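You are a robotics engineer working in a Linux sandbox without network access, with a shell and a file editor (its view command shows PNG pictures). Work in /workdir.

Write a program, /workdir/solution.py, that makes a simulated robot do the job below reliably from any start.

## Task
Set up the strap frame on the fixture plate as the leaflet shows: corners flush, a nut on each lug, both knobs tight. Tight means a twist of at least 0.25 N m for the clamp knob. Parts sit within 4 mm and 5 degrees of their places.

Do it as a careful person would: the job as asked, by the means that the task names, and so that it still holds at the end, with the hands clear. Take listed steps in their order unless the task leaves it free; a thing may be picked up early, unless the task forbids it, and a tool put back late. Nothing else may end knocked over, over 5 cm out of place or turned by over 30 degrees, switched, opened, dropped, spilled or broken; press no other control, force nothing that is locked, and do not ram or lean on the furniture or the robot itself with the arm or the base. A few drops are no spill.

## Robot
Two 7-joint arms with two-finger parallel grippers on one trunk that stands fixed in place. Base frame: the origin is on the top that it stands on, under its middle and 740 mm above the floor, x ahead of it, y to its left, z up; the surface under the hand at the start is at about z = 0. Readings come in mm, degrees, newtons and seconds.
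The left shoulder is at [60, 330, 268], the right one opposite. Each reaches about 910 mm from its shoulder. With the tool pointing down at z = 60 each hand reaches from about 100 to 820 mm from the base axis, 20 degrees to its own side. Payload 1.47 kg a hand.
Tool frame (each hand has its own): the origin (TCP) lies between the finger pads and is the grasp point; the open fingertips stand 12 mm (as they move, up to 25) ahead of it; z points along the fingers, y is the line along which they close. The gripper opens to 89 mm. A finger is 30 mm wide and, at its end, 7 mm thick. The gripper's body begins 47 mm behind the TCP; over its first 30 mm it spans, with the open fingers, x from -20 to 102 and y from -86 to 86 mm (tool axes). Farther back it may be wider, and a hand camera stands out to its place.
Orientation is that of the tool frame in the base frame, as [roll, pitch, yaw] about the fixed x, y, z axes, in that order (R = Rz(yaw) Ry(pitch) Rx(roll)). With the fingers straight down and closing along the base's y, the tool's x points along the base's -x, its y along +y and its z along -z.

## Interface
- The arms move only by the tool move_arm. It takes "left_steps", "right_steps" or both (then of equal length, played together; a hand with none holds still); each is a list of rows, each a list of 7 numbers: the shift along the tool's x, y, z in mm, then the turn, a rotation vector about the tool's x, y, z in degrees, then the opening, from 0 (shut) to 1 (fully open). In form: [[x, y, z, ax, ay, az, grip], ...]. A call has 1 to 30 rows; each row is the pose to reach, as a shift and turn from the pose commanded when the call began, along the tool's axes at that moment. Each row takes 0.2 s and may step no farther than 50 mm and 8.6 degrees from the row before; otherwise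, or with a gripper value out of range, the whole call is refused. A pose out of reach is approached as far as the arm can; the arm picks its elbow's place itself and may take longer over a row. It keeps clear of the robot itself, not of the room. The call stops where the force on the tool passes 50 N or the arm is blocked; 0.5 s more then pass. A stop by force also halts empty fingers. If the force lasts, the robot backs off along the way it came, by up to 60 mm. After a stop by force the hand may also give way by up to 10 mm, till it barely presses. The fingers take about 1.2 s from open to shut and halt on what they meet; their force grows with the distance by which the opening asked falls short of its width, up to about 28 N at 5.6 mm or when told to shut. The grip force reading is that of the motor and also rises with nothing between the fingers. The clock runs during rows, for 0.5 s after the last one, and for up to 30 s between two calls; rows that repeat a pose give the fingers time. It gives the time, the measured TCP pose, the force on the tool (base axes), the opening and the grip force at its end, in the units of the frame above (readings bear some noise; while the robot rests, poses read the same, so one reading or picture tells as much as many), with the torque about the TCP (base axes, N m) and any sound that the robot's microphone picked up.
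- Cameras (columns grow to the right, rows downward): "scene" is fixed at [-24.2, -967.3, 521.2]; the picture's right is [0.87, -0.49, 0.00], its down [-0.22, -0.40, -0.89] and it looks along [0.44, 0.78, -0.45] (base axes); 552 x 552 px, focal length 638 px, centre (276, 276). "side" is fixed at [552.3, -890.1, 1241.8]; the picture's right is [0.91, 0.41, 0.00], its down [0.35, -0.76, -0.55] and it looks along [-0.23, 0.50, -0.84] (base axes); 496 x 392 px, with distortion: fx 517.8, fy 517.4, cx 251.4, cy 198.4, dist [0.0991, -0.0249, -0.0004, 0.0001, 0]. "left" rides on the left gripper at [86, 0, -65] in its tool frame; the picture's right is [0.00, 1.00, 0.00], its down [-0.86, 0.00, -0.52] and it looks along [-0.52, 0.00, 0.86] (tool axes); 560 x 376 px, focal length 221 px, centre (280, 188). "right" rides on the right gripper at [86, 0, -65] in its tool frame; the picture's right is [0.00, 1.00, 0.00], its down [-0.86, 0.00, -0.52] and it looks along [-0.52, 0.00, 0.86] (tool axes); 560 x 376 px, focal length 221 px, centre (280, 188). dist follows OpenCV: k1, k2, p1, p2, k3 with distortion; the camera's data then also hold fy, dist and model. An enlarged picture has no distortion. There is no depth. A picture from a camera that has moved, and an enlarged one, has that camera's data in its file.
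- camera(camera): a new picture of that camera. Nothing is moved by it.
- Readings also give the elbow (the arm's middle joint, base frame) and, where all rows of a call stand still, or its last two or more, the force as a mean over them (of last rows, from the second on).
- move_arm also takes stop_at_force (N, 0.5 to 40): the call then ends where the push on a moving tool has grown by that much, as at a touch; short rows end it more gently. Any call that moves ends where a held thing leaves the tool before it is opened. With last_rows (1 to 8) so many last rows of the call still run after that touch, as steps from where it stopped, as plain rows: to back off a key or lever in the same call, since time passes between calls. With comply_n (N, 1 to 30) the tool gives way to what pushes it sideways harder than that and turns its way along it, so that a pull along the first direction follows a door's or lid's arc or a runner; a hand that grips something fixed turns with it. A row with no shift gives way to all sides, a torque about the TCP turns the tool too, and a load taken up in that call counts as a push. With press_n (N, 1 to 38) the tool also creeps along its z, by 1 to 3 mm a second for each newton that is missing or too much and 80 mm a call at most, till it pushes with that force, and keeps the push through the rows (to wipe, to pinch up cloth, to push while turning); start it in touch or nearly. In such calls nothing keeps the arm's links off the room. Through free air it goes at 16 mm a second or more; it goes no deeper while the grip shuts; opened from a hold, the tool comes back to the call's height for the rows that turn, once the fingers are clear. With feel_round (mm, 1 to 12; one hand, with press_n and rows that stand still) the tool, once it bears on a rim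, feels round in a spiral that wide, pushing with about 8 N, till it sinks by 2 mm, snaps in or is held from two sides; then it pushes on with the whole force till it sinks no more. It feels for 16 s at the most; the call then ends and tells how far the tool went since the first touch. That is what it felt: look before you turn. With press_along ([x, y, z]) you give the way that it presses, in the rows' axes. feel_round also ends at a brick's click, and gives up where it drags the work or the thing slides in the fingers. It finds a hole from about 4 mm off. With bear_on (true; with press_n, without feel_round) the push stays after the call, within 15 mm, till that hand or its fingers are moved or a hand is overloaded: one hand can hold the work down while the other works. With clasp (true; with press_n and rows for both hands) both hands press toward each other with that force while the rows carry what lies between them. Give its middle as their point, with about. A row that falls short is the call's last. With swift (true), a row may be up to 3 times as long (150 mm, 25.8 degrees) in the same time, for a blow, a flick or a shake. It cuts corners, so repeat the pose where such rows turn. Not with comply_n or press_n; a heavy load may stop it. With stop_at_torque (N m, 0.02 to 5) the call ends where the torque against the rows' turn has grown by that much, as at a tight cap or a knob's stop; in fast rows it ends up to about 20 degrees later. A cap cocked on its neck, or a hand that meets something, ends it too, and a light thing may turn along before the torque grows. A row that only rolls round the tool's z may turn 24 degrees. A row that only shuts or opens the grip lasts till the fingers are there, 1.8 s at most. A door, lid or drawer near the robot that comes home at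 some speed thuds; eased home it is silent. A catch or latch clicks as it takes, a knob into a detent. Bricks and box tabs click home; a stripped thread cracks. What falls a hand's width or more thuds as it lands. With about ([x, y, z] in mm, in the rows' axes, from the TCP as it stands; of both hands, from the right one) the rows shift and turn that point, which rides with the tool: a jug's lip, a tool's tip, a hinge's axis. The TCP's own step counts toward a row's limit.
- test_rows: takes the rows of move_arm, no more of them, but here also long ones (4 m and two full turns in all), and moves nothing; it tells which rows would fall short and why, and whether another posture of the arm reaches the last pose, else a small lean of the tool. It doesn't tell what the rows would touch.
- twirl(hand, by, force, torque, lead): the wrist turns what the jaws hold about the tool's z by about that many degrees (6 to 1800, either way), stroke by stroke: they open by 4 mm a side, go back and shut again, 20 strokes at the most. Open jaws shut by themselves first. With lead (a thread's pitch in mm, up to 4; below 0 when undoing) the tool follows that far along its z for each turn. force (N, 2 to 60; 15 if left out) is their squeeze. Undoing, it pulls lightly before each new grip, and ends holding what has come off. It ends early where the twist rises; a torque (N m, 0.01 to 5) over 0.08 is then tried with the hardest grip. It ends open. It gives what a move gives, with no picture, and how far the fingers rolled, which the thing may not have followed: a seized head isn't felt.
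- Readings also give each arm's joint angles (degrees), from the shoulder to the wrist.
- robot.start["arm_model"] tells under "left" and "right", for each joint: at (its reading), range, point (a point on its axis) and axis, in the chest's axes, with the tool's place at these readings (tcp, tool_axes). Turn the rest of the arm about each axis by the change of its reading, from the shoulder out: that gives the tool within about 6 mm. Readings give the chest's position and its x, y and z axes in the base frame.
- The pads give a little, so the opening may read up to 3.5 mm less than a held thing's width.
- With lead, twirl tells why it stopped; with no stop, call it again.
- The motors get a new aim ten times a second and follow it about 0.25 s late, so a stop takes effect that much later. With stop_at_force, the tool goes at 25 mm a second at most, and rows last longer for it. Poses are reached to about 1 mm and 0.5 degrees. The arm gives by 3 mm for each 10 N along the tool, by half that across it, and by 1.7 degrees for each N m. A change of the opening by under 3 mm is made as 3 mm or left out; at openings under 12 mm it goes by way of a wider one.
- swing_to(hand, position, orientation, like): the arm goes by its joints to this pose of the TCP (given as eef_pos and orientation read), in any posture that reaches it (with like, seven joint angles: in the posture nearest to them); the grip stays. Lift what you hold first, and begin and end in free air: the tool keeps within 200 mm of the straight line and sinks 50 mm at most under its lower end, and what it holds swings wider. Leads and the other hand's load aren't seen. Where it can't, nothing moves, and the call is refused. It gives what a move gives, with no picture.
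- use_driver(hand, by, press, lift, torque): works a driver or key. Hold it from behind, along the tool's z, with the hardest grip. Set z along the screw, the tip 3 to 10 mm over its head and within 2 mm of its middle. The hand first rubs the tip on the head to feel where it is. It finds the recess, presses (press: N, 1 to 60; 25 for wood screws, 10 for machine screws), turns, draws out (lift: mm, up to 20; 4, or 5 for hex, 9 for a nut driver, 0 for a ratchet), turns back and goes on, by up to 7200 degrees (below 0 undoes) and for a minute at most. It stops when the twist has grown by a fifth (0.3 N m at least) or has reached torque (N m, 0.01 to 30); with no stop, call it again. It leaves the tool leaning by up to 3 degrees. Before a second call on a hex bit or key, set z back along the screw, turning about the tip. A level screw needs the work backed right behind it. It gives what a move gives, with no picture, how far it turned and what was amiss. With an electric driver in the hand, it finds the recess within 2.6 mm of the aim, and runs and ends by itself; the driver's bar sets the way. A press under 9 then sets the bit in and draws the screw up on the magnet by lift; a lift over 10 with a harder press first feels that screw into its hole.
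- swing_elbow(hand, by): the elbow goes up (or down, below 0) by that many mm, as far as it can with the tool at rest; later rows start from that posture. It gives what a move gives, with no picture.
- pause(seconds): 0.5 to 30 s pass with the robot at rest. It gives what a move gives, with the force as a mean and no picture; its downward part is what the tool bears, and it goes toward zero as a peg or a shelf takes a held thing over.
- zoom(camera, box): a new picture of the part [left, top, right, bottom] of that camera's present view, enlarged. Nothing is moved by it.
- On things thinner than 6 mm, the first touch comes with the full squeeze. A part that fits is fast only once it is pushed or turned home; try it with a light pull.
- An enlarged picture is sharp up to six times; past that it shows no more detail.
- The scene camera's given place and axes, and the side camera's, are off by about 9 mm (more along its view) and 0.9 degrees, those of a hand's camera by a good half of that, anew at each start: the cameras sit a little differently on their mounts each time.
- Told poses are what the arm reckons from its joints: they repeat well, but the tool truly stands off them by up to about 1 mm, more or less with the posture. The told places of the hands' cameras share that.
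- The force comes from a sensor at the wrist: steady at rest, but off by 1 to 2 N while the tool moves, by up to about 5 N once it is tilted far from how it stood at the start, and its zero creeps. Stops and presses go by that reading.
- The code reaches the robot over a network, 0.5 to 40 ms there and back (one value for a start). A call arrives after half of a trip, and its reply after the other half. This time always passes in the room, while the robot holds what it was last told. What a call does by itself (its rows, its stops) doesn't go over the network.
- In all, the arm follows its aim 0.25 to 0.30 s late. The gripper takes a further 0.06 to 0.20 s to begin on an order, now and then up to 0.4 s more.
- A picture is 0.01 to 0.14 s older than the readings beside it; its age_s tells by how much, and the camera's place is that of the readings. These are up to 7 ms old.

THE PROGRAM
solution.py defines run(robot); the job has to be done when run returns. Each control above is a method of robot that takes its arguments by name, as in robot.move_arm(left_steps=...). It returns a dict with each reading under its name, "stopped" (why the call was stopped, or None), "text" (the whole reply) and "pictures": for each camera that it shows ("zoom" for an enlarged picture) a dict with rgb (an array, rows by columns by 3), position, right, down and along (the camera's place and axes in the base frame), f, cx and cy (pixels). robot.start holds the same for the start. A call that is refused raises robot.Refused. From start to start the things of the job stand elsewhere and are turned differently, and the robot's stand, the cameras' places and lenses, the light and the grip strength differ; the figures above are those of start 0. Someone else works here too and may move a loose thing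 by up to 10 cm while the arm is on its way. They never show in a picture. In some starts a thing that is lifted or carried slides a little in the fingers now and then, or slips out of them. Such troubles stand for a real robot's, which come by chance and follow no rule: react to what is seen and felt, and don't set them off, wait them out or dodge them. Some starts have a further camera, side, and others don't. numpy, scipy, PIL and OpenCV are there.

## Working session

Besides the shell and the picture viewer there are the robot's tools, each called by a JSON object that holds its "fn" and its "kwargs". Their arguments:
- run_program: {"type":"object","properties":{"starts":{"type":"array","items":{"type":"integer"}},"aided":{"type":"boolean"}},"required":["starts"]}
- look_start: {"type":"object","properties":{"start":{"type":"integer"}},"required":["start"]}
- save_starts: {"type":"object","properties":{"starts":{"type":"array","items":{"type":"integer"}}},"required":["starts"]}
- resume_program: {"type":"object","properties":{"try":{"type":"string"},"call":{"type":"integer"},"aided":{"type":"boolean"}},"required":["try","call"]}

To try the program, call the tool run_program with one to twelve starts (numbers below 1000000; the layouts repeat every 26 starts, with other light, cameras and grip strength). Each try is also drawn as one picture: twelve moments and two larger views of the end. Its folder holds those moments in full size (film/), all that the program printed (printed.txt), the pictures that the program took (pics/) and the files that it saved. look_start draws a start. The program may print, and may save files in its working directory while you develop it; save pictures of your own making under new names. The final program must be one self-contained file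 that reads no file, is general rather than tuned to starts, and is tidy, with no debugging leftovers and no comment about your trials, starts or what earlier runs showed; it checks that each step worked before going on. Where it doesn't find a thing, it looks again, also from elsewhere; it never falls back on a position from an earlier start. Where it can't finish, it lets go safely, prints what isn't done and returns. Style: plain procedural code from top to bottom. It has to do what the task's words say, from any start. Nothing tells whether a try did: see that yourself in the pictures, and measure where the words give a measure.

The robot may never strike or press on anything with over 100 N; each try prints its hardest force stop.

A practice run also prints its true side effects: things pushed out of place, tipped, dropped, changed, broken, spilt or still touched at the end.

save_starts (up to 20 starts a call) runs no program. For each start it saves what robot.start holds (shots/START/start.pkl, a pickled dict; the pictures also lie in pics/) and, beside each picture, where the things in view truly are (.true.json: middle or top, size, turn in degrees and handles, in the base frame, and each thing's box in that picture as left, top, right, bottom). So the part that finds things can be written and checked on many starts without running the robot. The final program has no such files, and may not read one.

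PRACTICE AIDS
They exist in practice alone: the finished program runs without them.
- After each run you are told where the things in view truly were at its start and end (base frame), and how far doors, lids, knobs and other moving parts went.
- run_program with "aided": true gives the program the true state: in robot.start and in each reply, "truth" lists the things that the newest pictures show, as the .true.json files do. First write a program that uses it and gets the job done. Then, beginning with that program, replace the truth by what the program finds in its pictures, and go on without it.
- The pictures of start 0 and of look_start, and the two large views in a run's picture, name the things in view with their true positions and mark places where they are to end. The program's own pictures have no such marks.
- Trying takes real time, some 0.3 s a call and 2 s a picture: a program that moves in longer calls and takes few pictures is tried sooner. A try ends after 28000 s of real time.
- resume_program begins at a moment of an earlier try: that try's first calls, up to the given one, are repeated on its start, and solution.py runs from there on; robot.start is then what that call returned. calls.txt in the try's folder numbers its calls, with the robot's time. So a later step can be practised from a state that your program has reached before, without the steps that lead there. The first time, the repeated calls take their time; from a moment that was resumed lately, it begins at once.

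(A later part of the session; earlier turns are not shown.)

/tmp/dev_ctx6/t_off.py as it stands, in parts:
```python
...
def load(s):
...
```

View /tmp/s214.png

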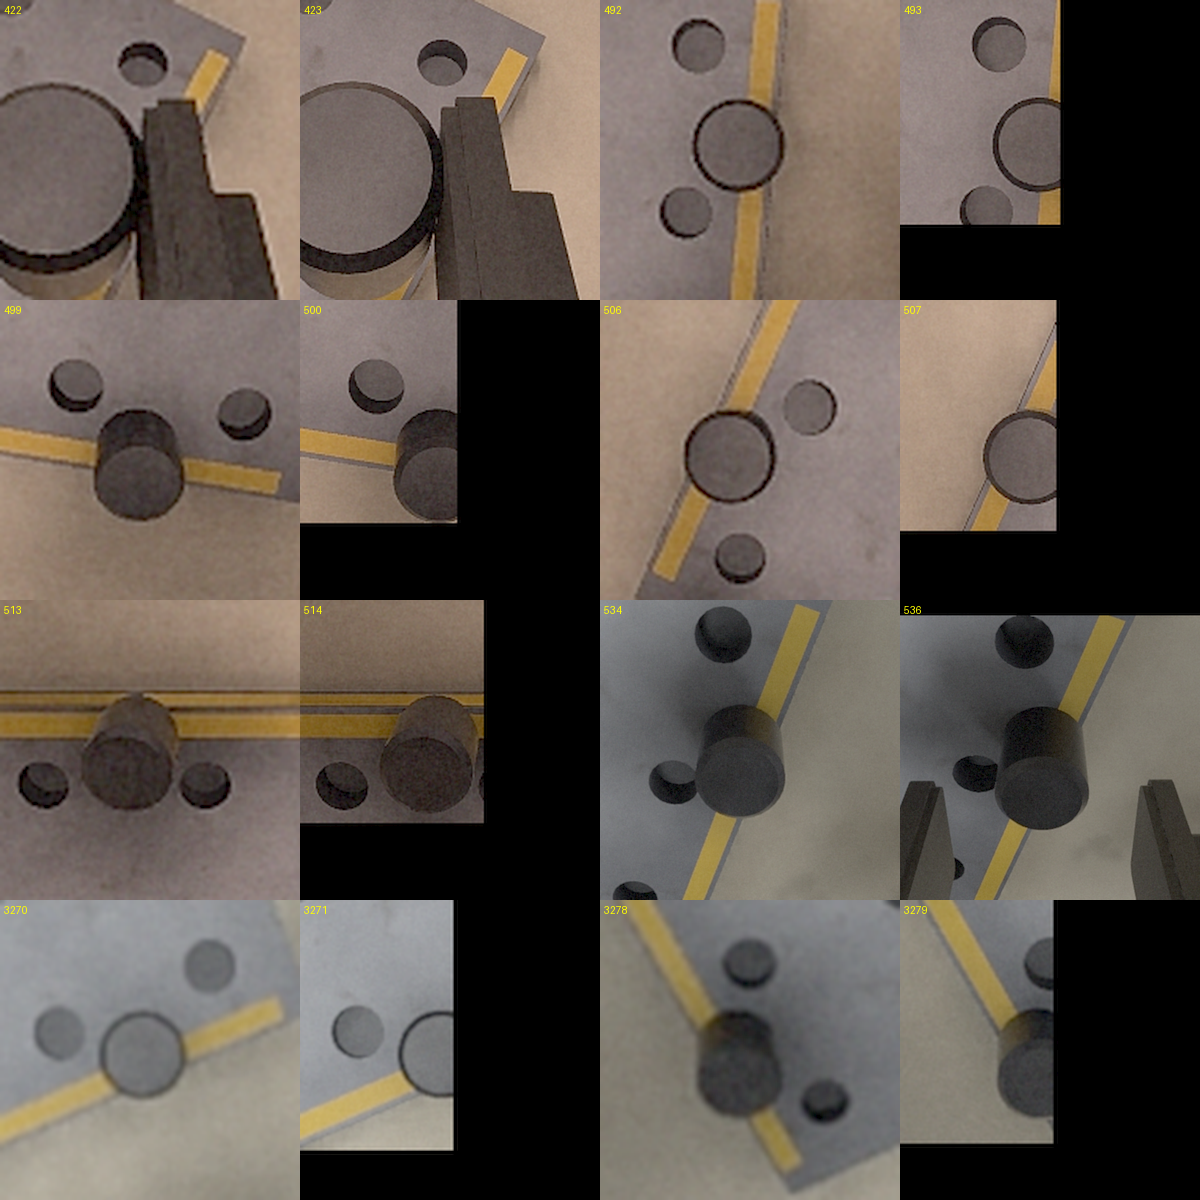

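View /workdir/runs/043_start25/film.png

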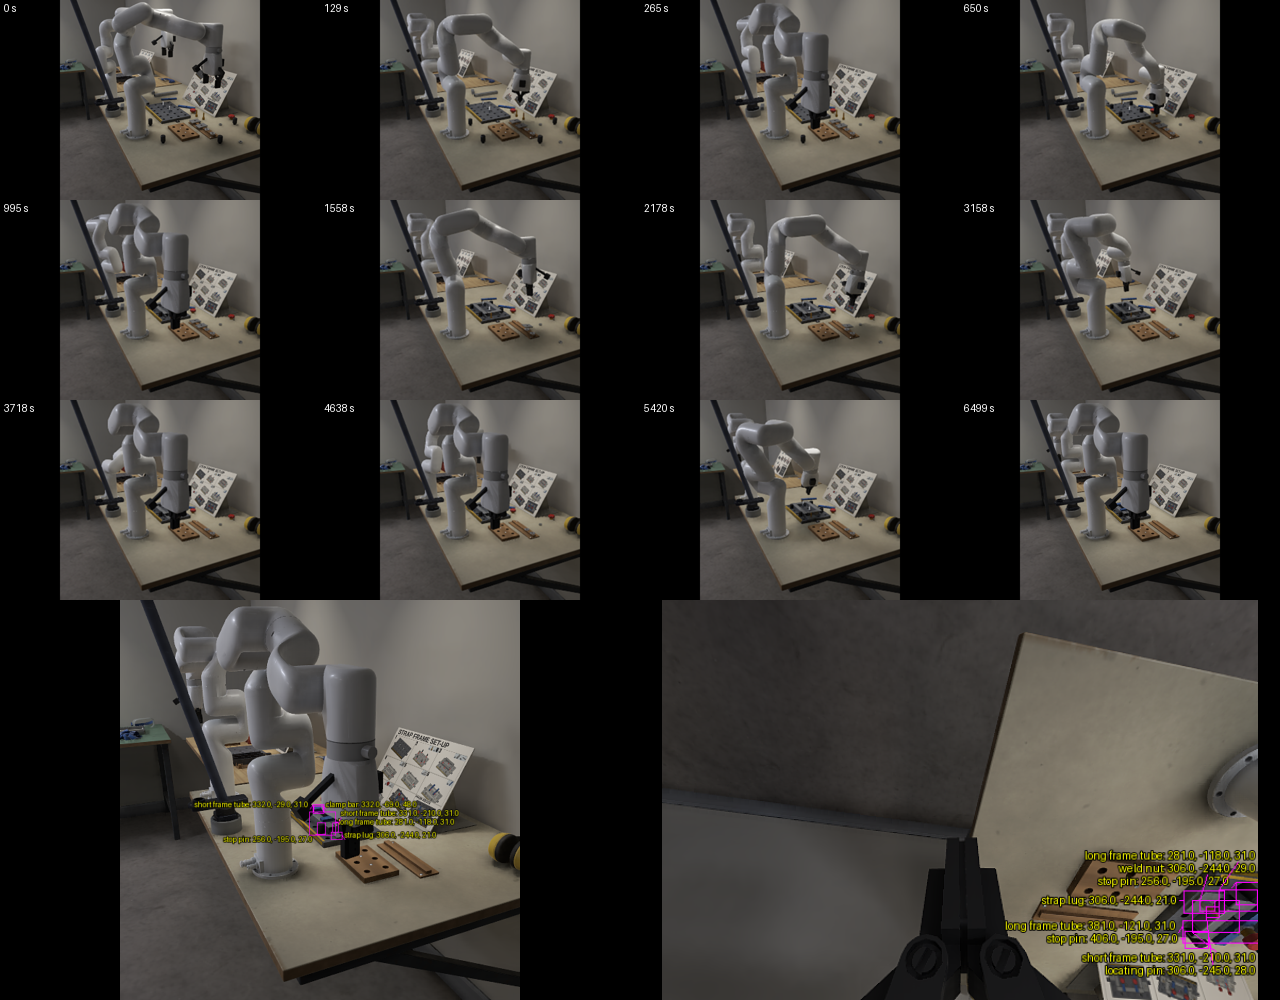

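```bash
cd /workdir/runs/043_start25 && cat > /tmp/close.py <<'E'
import json,glob,os,sys,numpy as np
from PIL import Image,ImageDraw
fs=sorted(glob.glob('pics/*_zoom.json'),key=lambda f:int(os.path.basename(f).split('_')[0])); out=[]
for f in fs:
    d=json.load(open(f))
    if abs(d['f']-441)>3 and d['f']>230:
        im=Image.open(f[:-4]+'png'); ray=np.array(d['along'])+(im.width/2-d['cx'])/d['f']*np.array(d['right'])+(im.height/2-d['cy'])/d['f']*np.array(d['down'])
        p=np.array(d['position']); hit=p+ray*(10-p[2])/ray[2]
        out.append((int(os.path.basename(f).split('_')[0]),p.round(),hit.round()[:2]))
for k,p,h in out: print(k,p.astype(int).tolist(),h.astype(int).tolist(),end=' | ')
E
python /tmp/close.py; cd /workdir; echo; grep -c "low path" runs/02[89]*/say.txt | awk -F: '{s+=$2} END{print "low",s}'; grep -c "NO ROUTE low" runs/02[89]*/say.txt | awk -F: '{s+=$2} END{print "high",s}'
```

```text
124 [464, -656, 215] [397, -593] | 127 [461, -656, 137] [389, -589] | 140 [465, 15, 174] [337, -119] | 142 [465, 14, 148] [355, -104] | 149 [465, 14, 213] [399, -54] | 157 [642, -377, 215] [613, -464] | 160 [640, -381, 137] [608, -475] | 173 [487, -174, 175] [310, -237] | 175 [488, -173, 150] [337, -231] | 185 [486, -174, 216] [397, -203] | 201 [278, -204, 185] [158, -258] | 203 [259, -211, 107] [156, -260] | 214 [317, -152, 185] [165, 111] | 216 [309, -137, 117] [216, 21] | 224 [319, -153, 185] [252, -36] | 237 [208, -583, 185] [142, -473] | 240 [199, -565, 107] [138, -466] | 357 [287, -287, 215] [259, -188] | 360 [289, -287, 157] [259, -182] | 482 [297, -285, 215] [260, -189] | 484 [298, -286, 157] [259, -184] | 494 [278, -278, 177] [233, -116] | 496 [278, -279, 149] [241, -145] | 503 [278, -279, 213] [255, -187] | 517 [575, -320, 215] [480, -329] | 519 [574, -320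, 137] [469, -331] | 530 [415, 65, 180] [282, -76] | 532 [416, 63, 150] [300, -60] | 542 [416, 64, 214] [349, -7] | 547 [558, -247, 215] [467, -274] | 549 [557, -247, 137] [456, -278] | 571 [384, -223, 216] [295, -253] | 584 [577, 222, 215] [517, 223] | 586 [577, 224, 121] [522, 226] | 610 [381, -207, 217] [385, -144] | 624 [381, -37, 216] [384, -107] | 626 [380, -39, 139] [383, -110] | 636 [380, -36, 216] [380, -102] | 643 [380, -34, 216] [380, -105] | 656 [379, -36, 216] [382, -103] | 661 [271, 244, 215] [263, 181] | 663 [270, 241, 121] [261, 180] | 687 [280, -35, 215] [279, -102] | 704 [279, -205, 214] [283, -138] | 707 [281, -204, 140] [284, -139] | 717 [277, -207, 215] [284, -144] | 724 [440, 410, 215] [408, 334] | 726 [440, 410, 126] [407, 337] | 748 [416, -29, 213] [326, -27] | 754 [416, -31, 215] [325, -28] | 756 [416, -30, 170] [323, -27] | 766 [417, -29, 216] [325, -27] | 821 [117, 180, 214] [76, 93] | 823 [117, 183, 126] [76, 98] | 835 [429, -212, 190] [244, -205] | 837 [430, -212, 166] [267, -206] | 845 [429, -214, 215] [325, -209] | 851 [415, -213, 215] [323, -209] | 854 [416, -212, 169] [322, -208] | 864 [417, -213, 215] [325, -207] | 878 [410, -441, 215] [408, -353] | 880 [410, -440, 126] [407, -347] | 892 [353, 90, 165] [357, -74] | 894 [354, 91, 165] [358, -79] | 904 [354, 91, 215] [357, 0] | 909 [414, -505, 215] [405, -421] | 911 [414, -506, 126] [404, -416] | 1011 [537, -498, 197] [410, -417] | 1013 [480, -501, 116] [412, -404] | 1112 [536, -518, 198] [409, -412] | 1114 [477, -520, 116] [414, -400] | 1212 [531, -499, 197] [411, -415] | 1214 [472, -499, 116] [417, -406] | 1419 [545, -420, 208] [453, -422] | 1421 [540, -421, 113] [452, -423] | 1522 [491, -336, 213] [446, -417] | 1524 [464, -337, 120] [452, -419] | 1623 [501, -503, 213] [444, -420] | 1625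 [476, -504, 120] [447, -417] | 1723 [491, -319, 212] [448, -419] | 1725 [464, -320, 120] [453, -422] | 1927 [544, -415, 210] [454, -424] | 1929 [540, -416, 114] [454, -425] | 1940 [139, 146, 160] [143, -5] | 1971 [225, 61, 215] [145, 58] | 1973 [224, 61, 112] [145, 59] | 1985 [304, -160, 164] [310, -321] | 1987 [304, -159, 163] [308, -320] | 1991 [303, -161, 153] [307, -311] | 2002 [304, -159, 153] [307, -309] | 2009 [302, -160, 216] [305, -247] | 2016 [569, -674, 215] [501, -641] | 2018 [568, -674, 116] [498, -642] | 2033 [395, -66, 170] [314, 59] | 2035 [398, -73, 161] [308, 68] | 2042 [395, -67, 214] [350, 6] | 2078 [721, 461, 215] [706, 545] | 2080 [717, 465, 119] [706, 547] | 2173 [688, 647, 206] [705, 549] | 2175 [686, 641, 111] [704, 552] | 2266 [709, 528, 244] [707, 546] | 2268 [714, 499, 150] [707, 546] | 2363 [720, 462, 216] [706, 546] | 2365 [719, 466, 119] [706, 548] | 2457 [688, 648, 206] [705, 550] | 2545 [699, 585, 239] [704, 548] | 2547 [694, 607, 144] [704, 550] | 2640 [710, 529, 245] [709, 547] | 2642 [714, 500, 149] [708, 547] | 2736 [723, 464, 215] [708, 547] | 2738 [719, 466, 120] [708, 548] | 2831 [688, 649, 206] [706, 550] | 2918 [700, 585, 238] [705, 548] | 2920 [697, 608, 144] [705, 551] | 3011 [740, 555, 239] [708, 550] | 3013 [760, 561, 142] [708, 550] | 3102 [593, 526, 196] [704, 548] | 3104 [608, 525, 101] [701, 546] | 3194 [700, 586, 238] [706, 548] | 3196 [697, 609, 144] [706, 551] | 3287 [740, 555, 239] [708, 550] | 3289 [760, 559, 143] [708, 550] | 3377 [558, 519, 152] [701, 548] | 3379 [594, 523, 56] [692, 545] | 3468 [592, 526, 196] [705, 548] | 3470 [608, 525, 101] [701, 546] | 3562 [685, 544, 257] [713, 552] | 3564 [721, 551, 162] [710, 552] | 3659 [758, 558, 231] [708, 549] | 3661 [770, 560, 161] [707, 550] | 3751 [557, 520, 152] [700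, 548] | 3753 [597, 522, 56] [695, 546] | 3845 [710, 529, 244] [708, 547] | 3847 [714, 500, 149] [708, 546] | 3940 [604, 530, 206] [703, 547] | 3942 [612, 527, 111] [700, 547] | 4034 [682, 544, 256] [711, 551] | 4036 [718, 551, 162] [708, 551] | 4129 [554, 522, 152] [698, 547] | 4218 [682, 545, 256] [710, 551] | 4220 [717, 550, 162] [707, 551] | 4663 [595, -484, 215] [535, -438] | 4665 [598, -480, 117] [534, -438] | 4677 [344, -176, 170] [271, -305] | 4679 [344, -175, 165] [270, -308] | 4685 [344, -175, 215] [303, -251] | 4719 [556, -165, 215] [512, -120] | 4721 [554, -165, 116] [514, -128] | 4731 [415, -71, 184] [281, -77] | 4733 [415, -72, 180] [280, -79] | 4739 [416, -72, 215] [326, -74] | 4751 [545, 90, 215] [481, 122] | 4753 [546, 88, 116] [490, 119] | 4765 [416, -171, 184] [286, -162] | 4767 [416, -170, 182] [286, -163] | 4777 [417, -172, 216] [327, -166] | 4789 [423, -557, 215] [405, -472] | 4791 [420, -557, 128] [403, -468] | 4803 [390, -12, 185] [272, -136] | 4805 [390, -10, 180] [268, -141] | 4811 [390, -11, 215] [316, -88] | 4845 [398, -609, 215] [411, -522] | 4847 [398, -608, 130] [412, -516] | 4857 [406, -171, 190] [254, -174] | 4859 [416, -171, 179] [235, -179] | 4866 [418, -176, 214] [306, -171] | 4901 [569, -175, 215] [491, -210] | 4903 [567, -174, 125] [485, -212] | 4913 [389, -10, 195] [262, -145] | 4915 [391, -9, 193] [261, -150] | 4924 [344, 13, 216] [320, -111] | 4959 [652, -494, 206] [642, -394] | 4961 [654, -487, 188] [642, -394] | 4972 [603, -381, 158] [416, -385] | 4981 [597, -382, 215] [510, -382] | 4983 [596, -381, 125] [505, -381] | 4993 [404, -127, 194] [248, -233] | 4995 [406, -127, 192] [246, -239] | 5005 [415, -168, 215] [291, -179] | 
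low 473
high 27
```

```bash
cd /workdir/runs/043_start25 && python - <<'E'
from PIL import Image,ImageDraw
ks=[909,911,1011,1013,1112,1212,1419,1421,1522,1623,1723,1927,2078,2080,2173,2266,3102,3379,4663,4665]
S=Image.new('RGB',(1600,1340))
for i,k in enumerate(ks):
    c=Image.open('pics/%03d_zoom.png'%k).convert('RGB').resize((400,268)); ImageDraw.Draw(c).text((4,4),str(k),fill=(255,255,0)); S.paste(c,(i%4*400,i//4*268))
S.save('/tmp/s25.png')
E
cat /workdir/dev/p2c_find.py; cat /workdir/dev/p2b_search.py
```

```text
# ---------------------------------------------------------------- finding things

def best_views(views, thing, others, count=4):
    """The views that show a thing largest and most nearly whole."""
    skin = skin_points(thing)
    skin = skin[::len(skin) // 40 + 1]
    worth = np.array([in_sight(view, skin, others).mean() ** 2 * view['f']
                      / norm(view['eye'][:3, 3] - middle_of(thing)) for view in views])
    return [views[k] for k in np.argsort(-worth)[:count] if worth[k] > 0.1 * worth.max()]


def rating(views, thing, others):
    """From 0 to 1, how sure it is that a thing lies as its pose says."""
    views = best_views(views, thing, others)
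    if not views or overlaps(thing, others):
        return 0.0
    colour = ramp(colour_share(views, thing, others), -0.1, 0.4)
    return own_share(views, thing, others) * colour * (1 if len(views) > 1 else 0.7)


def examine(views, kind, T, others):
    """Fits a kind near a pose, lying level or leaning on something, and tells how sure that is."""
    T = righted(kind, T)
    thing, radius = dict(kind=kind, pose=T, sure=0.0), SHAPES[kind]['radius']
    views = best_views(views, thing, others)
    if not views:
        return thing
    thing['pose'], share = fit(views, kind, T, (6, 6, 0, 0, 0, min(25, 500 / radius)), others)
    if kind == 'knob' and 5 < lean(T) < 175:
        thing['pose'], share = fit(views, kind, thing['pose'], (2, 2, 2, 0, 0, 30), others, thing['pose'][:3, :3])
    thing['sure'] = rating(views, thing, others)
    if len(views) > 1 and share > 0.2 and thing['sure'] < 0.8:
        sway = min(22, 500 / radius)
        leaning = dict(kind=kind, pose=fit(views, kind, thing['pose'], (4, 4, 6, sway, sway, sway / 2), others,
                                           rounds=5)[0])
        skin = skin_points(leaning)
        propped = any(depth_in(other, skin).max() > -2.5 for other in near(leaning, others, 5))
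        leaning['sure'] = rating(views, leaning, others) - (0.07 if propped else 0.22)
        changed = abs(lean(leaning['pose']) - lean(T)) > 2 or abs(middle_of(leaning) - middle_of(thing))[2] > 2.5
        if changed and skin[:, 2].min() > -2 and leaning['sure'] > thing['sure']:
            return dict(leaning, pose=righted(kind, leaning['pose']))
    return thing


def surest(views, candidates, count, others):
    """Up to so many of the candidates, each of which is sure even where the ones before it are there."""
    found = []
    while len(found) < count:
        candidates = [thing for thing in candidates if thing['sure'] > 0.3]
        if not candidates:
            break
        found.append(max(candidates, key=lambda thing: thing['sure']))
        candidates = [dict(thing, sure=min(thing['sure'], rating(views, thing, others + found)))
                      if near(thing, found, 40) else thing for thing in without(candidates, *found)]
    return found


def find(views, kind, count, others, region, guesses=()):
    """Up to so many things of a kind, the surest first: at the guessed poses, by its colour in each way
    that it can lie, and at last by its edges alone."""
    searches = [partial(proposals, views, kind, way, region, others, count + 3) for way in WAYS[kind]]
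    searches += [partial(edge_proposals, views, kind, region, others, count + 7)] * (kind in HOLDS)
    candidates, found = [examine(views, kind, T, others) for T in guesses], []
    for search in searches:
        for T in search():
            thing = examine(views, kind, T, others)
            candidates.append(dict(thing, sure=thing['sure'] - 0.04 * (lean(T) > 3)))
        found = surest(views, candidates, count, others)
        if sum(thing['sure'] > 0.62 for thing in found) == count:
            break
    return found


def spot_plate(view):
    """The plate's rough pose: a blue-grey slab with the yellow stripe along its front. None if it is not seen."""
    xs, ys = (np.arange(low, high, CELL) for low, high in BENCH)
    slab = np.nan_to_num(from_above([view], 'any', xs, ys, PLATE_TOP)[0], nan=0.5)
    yellow, brown = (np.nan_to_num(from_above([view], colour, xs, ys, PLATE_TOP)[0]) for colour in ('brass', 'wood'))
    slab, yellow = slab * (1 - brown), cv2.dilate(yellow, np.ones((5, 5), np.uint8))
    candidates = []
    for yaw in range(0, 360, 4):
        inside, ring = footprint('plate', flat(0, 0, 0, yaw), -1)
        score = filtered(slab, inside - 0.8 * ring)
        for x, y in apply(flat(0, 0, 0, yaw), [(-95, y, 0) for y in range(-135, 136, 30)])[:, :2] / CELL:
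            score += 0.05 * np.roll(yellow, (-round(x), -round(y)), (0, 1))
        i, j = np.unravel_index(score.argmax(), score.shape)
        candidates.append((score.max(), xs[i], ys[j], yaw))
    _, x, y, yaw = max(candidates)
    T, _ = fit([view], 'plate', flat(x, y, PLATE_TOP, yaw), (12, 12, 18, 0, 0, 4))
    tipped, share = fit([view], 'plate', T, (3, 3, 3, 1.2, 1.2, 1.2), rounds=2)
    return flat(*tipped[:2, 3], PLATE_TOP, heading(tipped[:, 0])) if share > 0.45 else None


def find_leaflet(views, plate, others):
    """The leaflet's easel, looked for all over the space behind the plate."""
    fits = []
    for x in range(160, 380, 45):
        for y in range(-150, 151, 60):
            T = plate @ flat(x, y, -PLATE_TOP)
            fits.append(fit(best_views(views, dict(kind='leaflet', pose=T), ()), 'leaflet', T,
                            (30, 40, 0, 0, 0, 10), others, rounds=5))
    T, share = max(fits, key=lambda found: found[1])
    return [dict(kind='leaflet', pose=T)] if share > 0.45 else []


def find_clutter(views, known, region):
    """Posts that fill whatever else stands on the bench: space where no view sees through to the bare top."""
    xs, ys = (np.arange(low, high, 12.0) for low, high in region)
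    solid = cv2.dilate(relief(known, xs, ys), np.ones((3, 3), np.uint8)) == 0
    tops = np.zeros(solid.shape, np.float32)
    for z in range(30, 120, 15):
        bare = from_above(views, 'table', xs, ys, z)
        grid = np.stack(np.broadcast_arrays(xs[:, None], ys, z), axis=2)
        for view, cells in zip(views, bare):
            cells[~in_sight(view, grid.reshape(-1, 3), known).reshape(solid.shape)] = np.nan
        filled = np.isfinite(bare).any(0) & (np.nan_to_num(bare).max(0) < 0.5)
        solid = binary_opening(solid & (filled | binary_closing(filled, np.ones((3, 3)))), np.ones((4, 4)))
        tops[binary_dilation(solid)] = z + 15
    return [dict(kind='clutter', pose=flat(xs[i], ys[j], tops[i, j])) for i, j in np.argwhere(tops)]


# ---------------------------------------------------------------- finding things by their edges

BINS = 8
CONTRASTS = np.array([(1, 1, 1), (1, -1, 0), (1, 1, -2)]) / np.sqrt([[9], [2], [6]])
DIRECTIONS = Rotation.random(200, random_state=0).apply((0, 0, 1))


def silhouettes(model):
    """For each of the directions: points spread over the outline that a shape shows from there, and their tangents."""
    if 'silhouettes' not in model:
        picks = []
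        for direction in DIRECTIONS:
            keep, weight = edges_from(model['middle'] + 300 * direction, model, 400)
            run = np.cumsum(weight[keep] * norm(np.cross(model['along'][keep], direction), axis=1))
            picks.append(keep[np.searchsorted(run, run[-1] * (np.arange(36) + 0.5) / 36)])
        model['silhouettes'] = np.float32((model['point'] - model['middle'])[picks]), np.float32(model['along'][picks])
    return model['silhouettes']


def bin_of(x, y):
    return np.rint(np.arctan2(y, x) * (BINS / np.pi)).astype(int) % BINS


def stray_edges(view, others):
    """For each direction and pixel: how strong an edge runs there that none of the known things accounts for."""
    image = cv2.GaussianBlur(np.float32(view['rgb']), (0, 0), 1.0)
    light = cv2.blur(image.mean(2), (9, 9)) + 25
    image = cv2.transform(image, CONTRASTS)
    across, down = (cv2.Sobel(image, -1, *order, scale=0.25) for order in ((1, 0), (0, 1)))
    xx, xy, yy = (np.einsum('ijk,ijk->ij', *pair) / light ** 2 for pair in ((across,) * 2, (across, down), (down,) * 2))
    known = np.tile(finger_mask(view), (BINS, 1, 1))
    _, uv, normal, _ = known_edges(view, others)
    for place, tangent in zip(uv, normal[:, ::-1] * (1, -1)):
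        ends = np.int32([place - 3 * tangent, place + 3 * tangent]).tolist()
        for layer in bin_of(*tangent) + np.arange(-1, 2):
            cv2.line(known[layer % BINS], *ends, 1, 8)
    for k in range(BINS):
        cos, sin = (float(wave(k * np.pi / BINS)) for wave in (np.cos, np.sin))
        square = np.clip(sin * sin * xx - 2 * sin * cos * xy + cos * cos * yy, 0, xx + yy)
        strength = np.maximum(np.sqrt(square) - np.sqrt(xx + yy - square) - 0.015, 0) * (known[k] == 0)
        yield np.uint8(255 * strength / (strength + 0.06))


def edge_layers(view, others):
    """The stray edges, widened by some pixels, less what chance would give in their neighbourhood."""
    disc = cv2.getStructuringElement(cv2.MORPH_ELLIPSE, (7, 7))
    wide = (cv2.GaussianBlur(cv2.dilate(layer, disc), (0, 0), 1.5) for layer in stray_edges(view, others))
    return np.int8([coarse(view, np.int16(layer) // 2 - cv2.blur(layer, (36, 36)) // 3) for layer in wide])


def edge_match(view, layers, model, axes, middles):
    """For many poses, from 0 to 1, how well the shape's outline meets the edge layers; NaN if it is out of view."""
    back = np.float32(inv(view['eye']))
    sights = np.einsum('nji,nj->ni', axes, np.float32(view['eye'][:3, 3]) - middles)
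    facing = (sights @ np.float32(DIRECTIONS.T)).argmax(1)
    turned = (back[:3, :3] @ axes).transpose(0, 2, 1)
    points, tangents = (values[facing] @ turned for values in silhouettes(model))
    points += apply(back, middles)[:, None]
    rays = points[..., :2] / np.maximum(points[..., 2:], 1)
    _, height, width = layers.shape
    f, *centre = np.float32((view['f'], *view['centre'])) * np.float32(width / view['size'][0])
    u, v = (np.int32(centre[k] + f * rays[..., k]) for k in range(2))
    inside = (u >= 0) & (u < width) & (v >= 0) & (v < height)
    bins = bin_of(*(tangents[..., k] - rays[..., k] * tangents[..., 2] for k in range(2)))
    return np.where(inside.mean(1) > 0.6, (layers[bins, v * inside, u * inside] * inside).mean(1) / 127, np.nan)


def come_to_rest(model, axes, places, ground, rng):
    """Tips shapes over places on the ground till their middles are as low as can be. Gives their axes and middles."""
    xs, ys, heights = ground
    skin = model['skin'] - model['middle']
    skin = np.float32(skin[np.unique(np.rint(skin / max(5, model['radius'] / 9)), axis=0, return_index=True)[1]]).T
    axes, cells = np.float32(axes), np.float32((places - (xs[0], ys[0])) / CELL + 0.5)

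    def height(axes, cells):
        i, j = (np.int32(axes[:, k] @ skin / CELL + cells[:, k, None]) for k in range(2))
        under = heights.take(i * len(ys) + j, mode='clip')
        return (under - axes[:, 2] @ skin).max(1)

    z = height(axes, cells)
    for angle in (32, 22, 15, 10, 7, 4, 2):
        first = rng.uniform(0, 2 * np.pi)
        for side in first + np.arange(5) * 0.8 * np.pi:
            tipped = np.float32(turn((angle * np.cos(side), angle * np.sin(side), 0))) @ axes
            lower = height(tipped, cells)
            better = lower < z - 0.2
            axes[better], z[better] = tipped[better], lower[better]
    return axes, np.float32(np.column_stack([places, z]))


def edge_proposals(views, kind, region, others, count):
    """The poses, however they lean, at which a kind's outline best meets the edges that nothing else accounts for."""
    model, rng = SHAPES[kind], np.random.default_rng(0)
    xs, ys = (np.arange(low - 110, high + 110, CELL) for low, high in region)
    ground = xs, ys, relief([other for other in others if other['kind'] != 'clutter'], xs, ys)
    layers = [edge_layers(view, others) for view in views]

    grid = np.stack(np.broadcast_arrays(xs[:, None], ys, ground[2] + 8), axis=2)
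    stir = mean_seen([looked_up(view, np.maximum(layer.max(0), 0), grid) for view, layer in zip(views, layers)])
    stir = (cv2.GaussianBlur(stir, (0, 0), 4) ** 2 * (ground[2] < 100))[55:-55, 55:-55].ravel() + 1e-9
    places = grid[55:-55, 55:-55, :2].reshape(-1, 2)[rng.choice(len(stir), 60000, p=stir / stir.sum())]
    odds = np.array([1 + way.period * model['radius'] / 400 for way in WAYS[kind]])
    ways = np.array([way.pose[:3, :3] for way in WAYS[kind]])[rng.choice(len(odds), len(places), p=odds / odds.sum())]
    axes = turn(np.outer(rng.uniform(0, 360, len(places)), (0, 0, 1))) @ ways

    for survivors, children in ((400, 40), (100, 60), (count, 0)):
        batches = [come_to_rest(model, axes[k:k + 4000], places[k:k + 4000], ground, rng)
                   for k in range(0, len(axes), 4000)]
        scores = np.hstack([[edge_match(view, layer, model, *batch) for view, layer in zip(views, layers)]
                            for batch in batches])
        scores = np.nansum(scores, 0) / (np.isfinite(scores).sum(0) + 1)
        axes, middles = (np.concatenate(part)[np.argsort(-scores)] for part in zip(*batches))
        spots = np.column_stack([middles[:, :2] / 10, 1.5 * np.abs(axes[:, 2, 2])])
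        best = np.sort(np.unique(np.rint(spots), axis=0, return_index=True)[1])[:survivors]
        if not children:
            return [pose(middles[k], Rotation.from_matrix(axes[k]).as_matrix()) @ pose(-model['middle']) for k in best]
        best = np.repeat(best, children)
        places = middles[best, :2] + rng.normal(0, 2.5, (len(best), 2))
        axes = turn(np.outer(rng.normal(0, min(12, 200 / model['radius']), len(best)), (0, 0, 1))) @ axes[best]
```

View /tmp/s25.png

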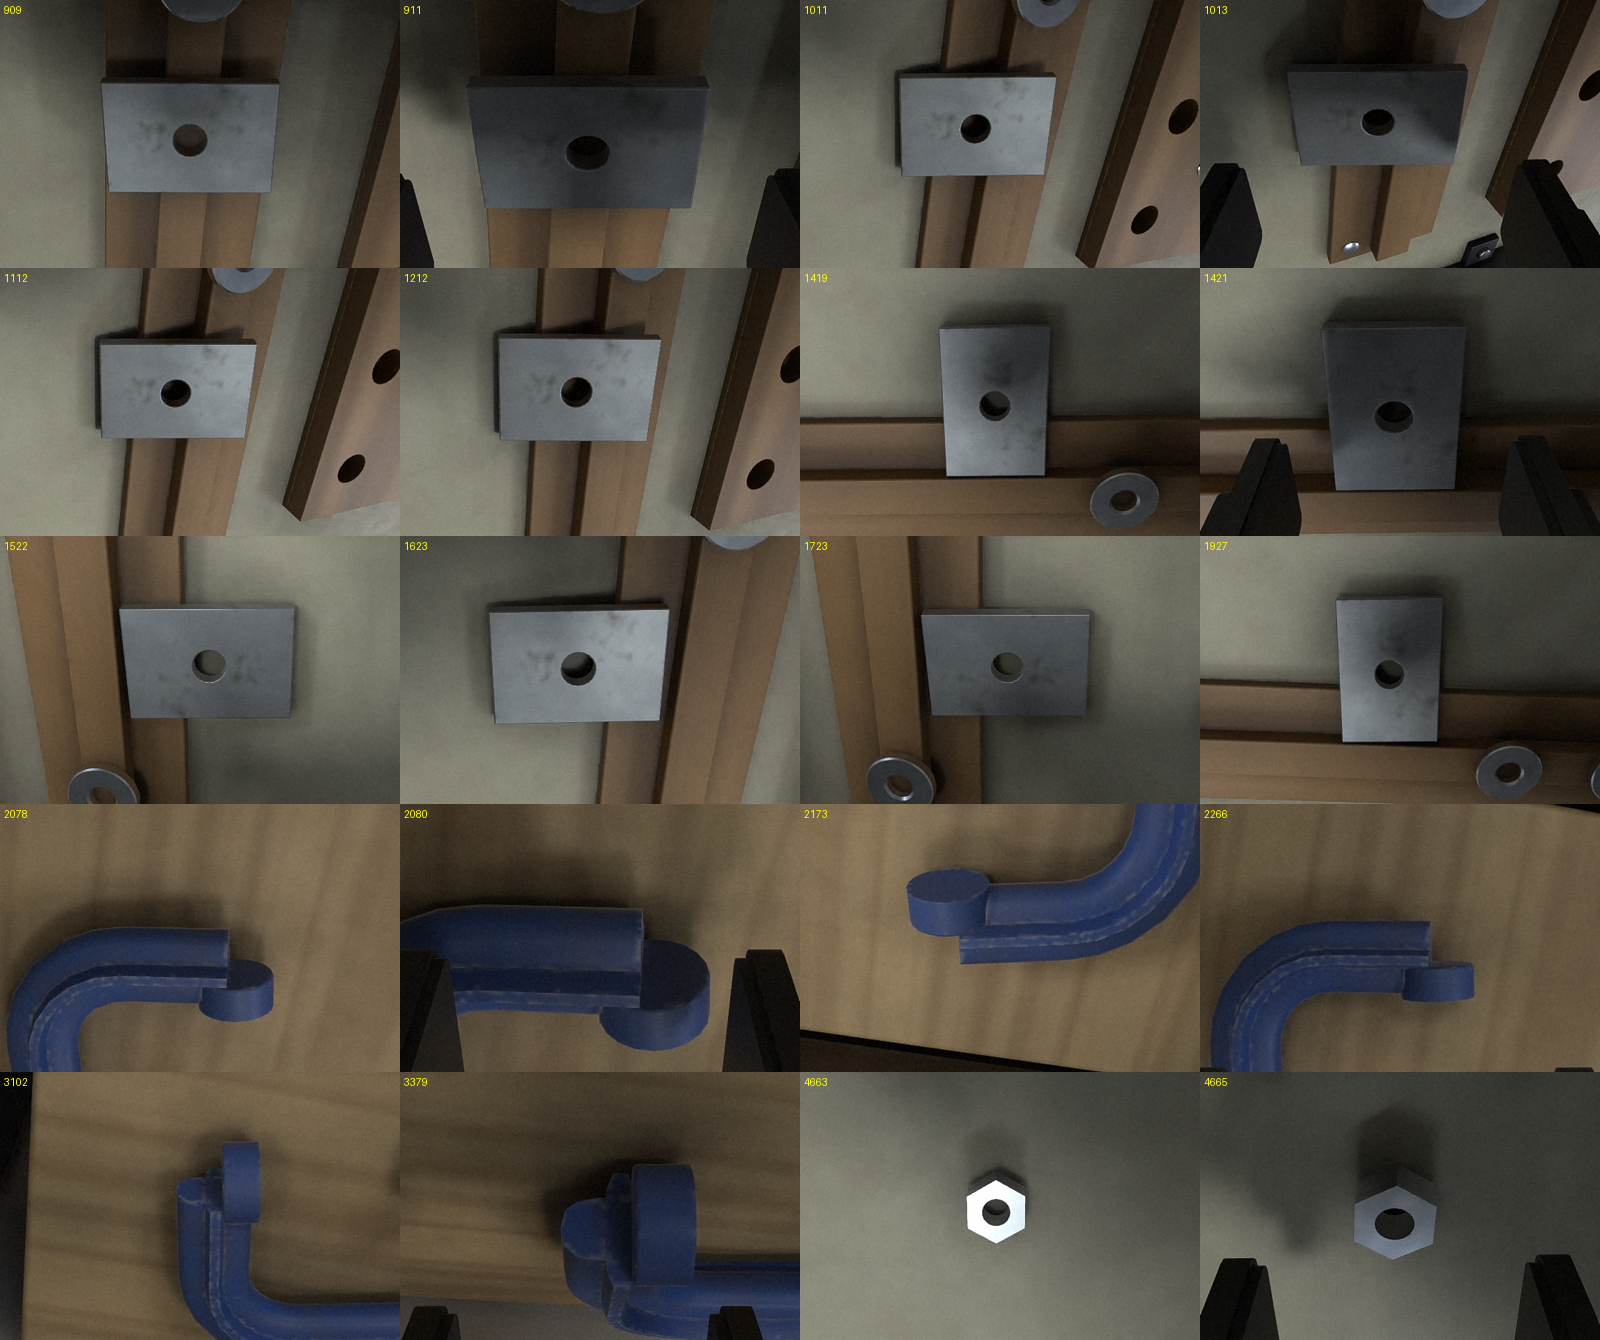

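```bash
cd /workdir; md5sum solution.py; wc -l dev/p*.py solution.py; ls; ls dev; diff -rq dev dev_old7 | head
```

```text
eff79b409b1e96d88dbea7014ea77251  solution.py
   250 dev/p1_shapes.py
   373 dev/p2_vision.py
   121 dev/p2b_search.py
   121 dev/p2c_find.py
   414 dev/p3_arm.py
   763 dev/p4_job.py
     3 dev/probe.py
  2042 solution.py
  4087 total
dev
dev_old3
dev_old4
dev_old5
dev_old6
dev_old7
m1.png
m2.png
montage.py
pics
runs
shots
solution.py
start0
base0.py
build.sh
collect.py
debug.py
drops.off
ed.py
ev.sh
ev2.sh
exp1.py
exp2.py
exp3.py
fits.py
kin0.py
lint.py
log.sh
p1_shapes.py
p2_vision.py
p2b_search.py
p2c_find.py
p3_arm.py
p4_job.py
probe.py
span.sh
t_all.py
t_cal.py
t_cand.py
t_carry.py
t_chain.py
t_data.py
t_edge.py
t_feat.py
t_find.py
t_geo.py
t_grip.py
t_hold.py
t_lib.py
t_map.py
t_off.py
t_plan.py
t_reach.py
t_reg.py
t_reg2.py
t_rev.py
t_seat.py
t_shape.py
t_show.py
t_steps.py
t_take.py
vis.py
```

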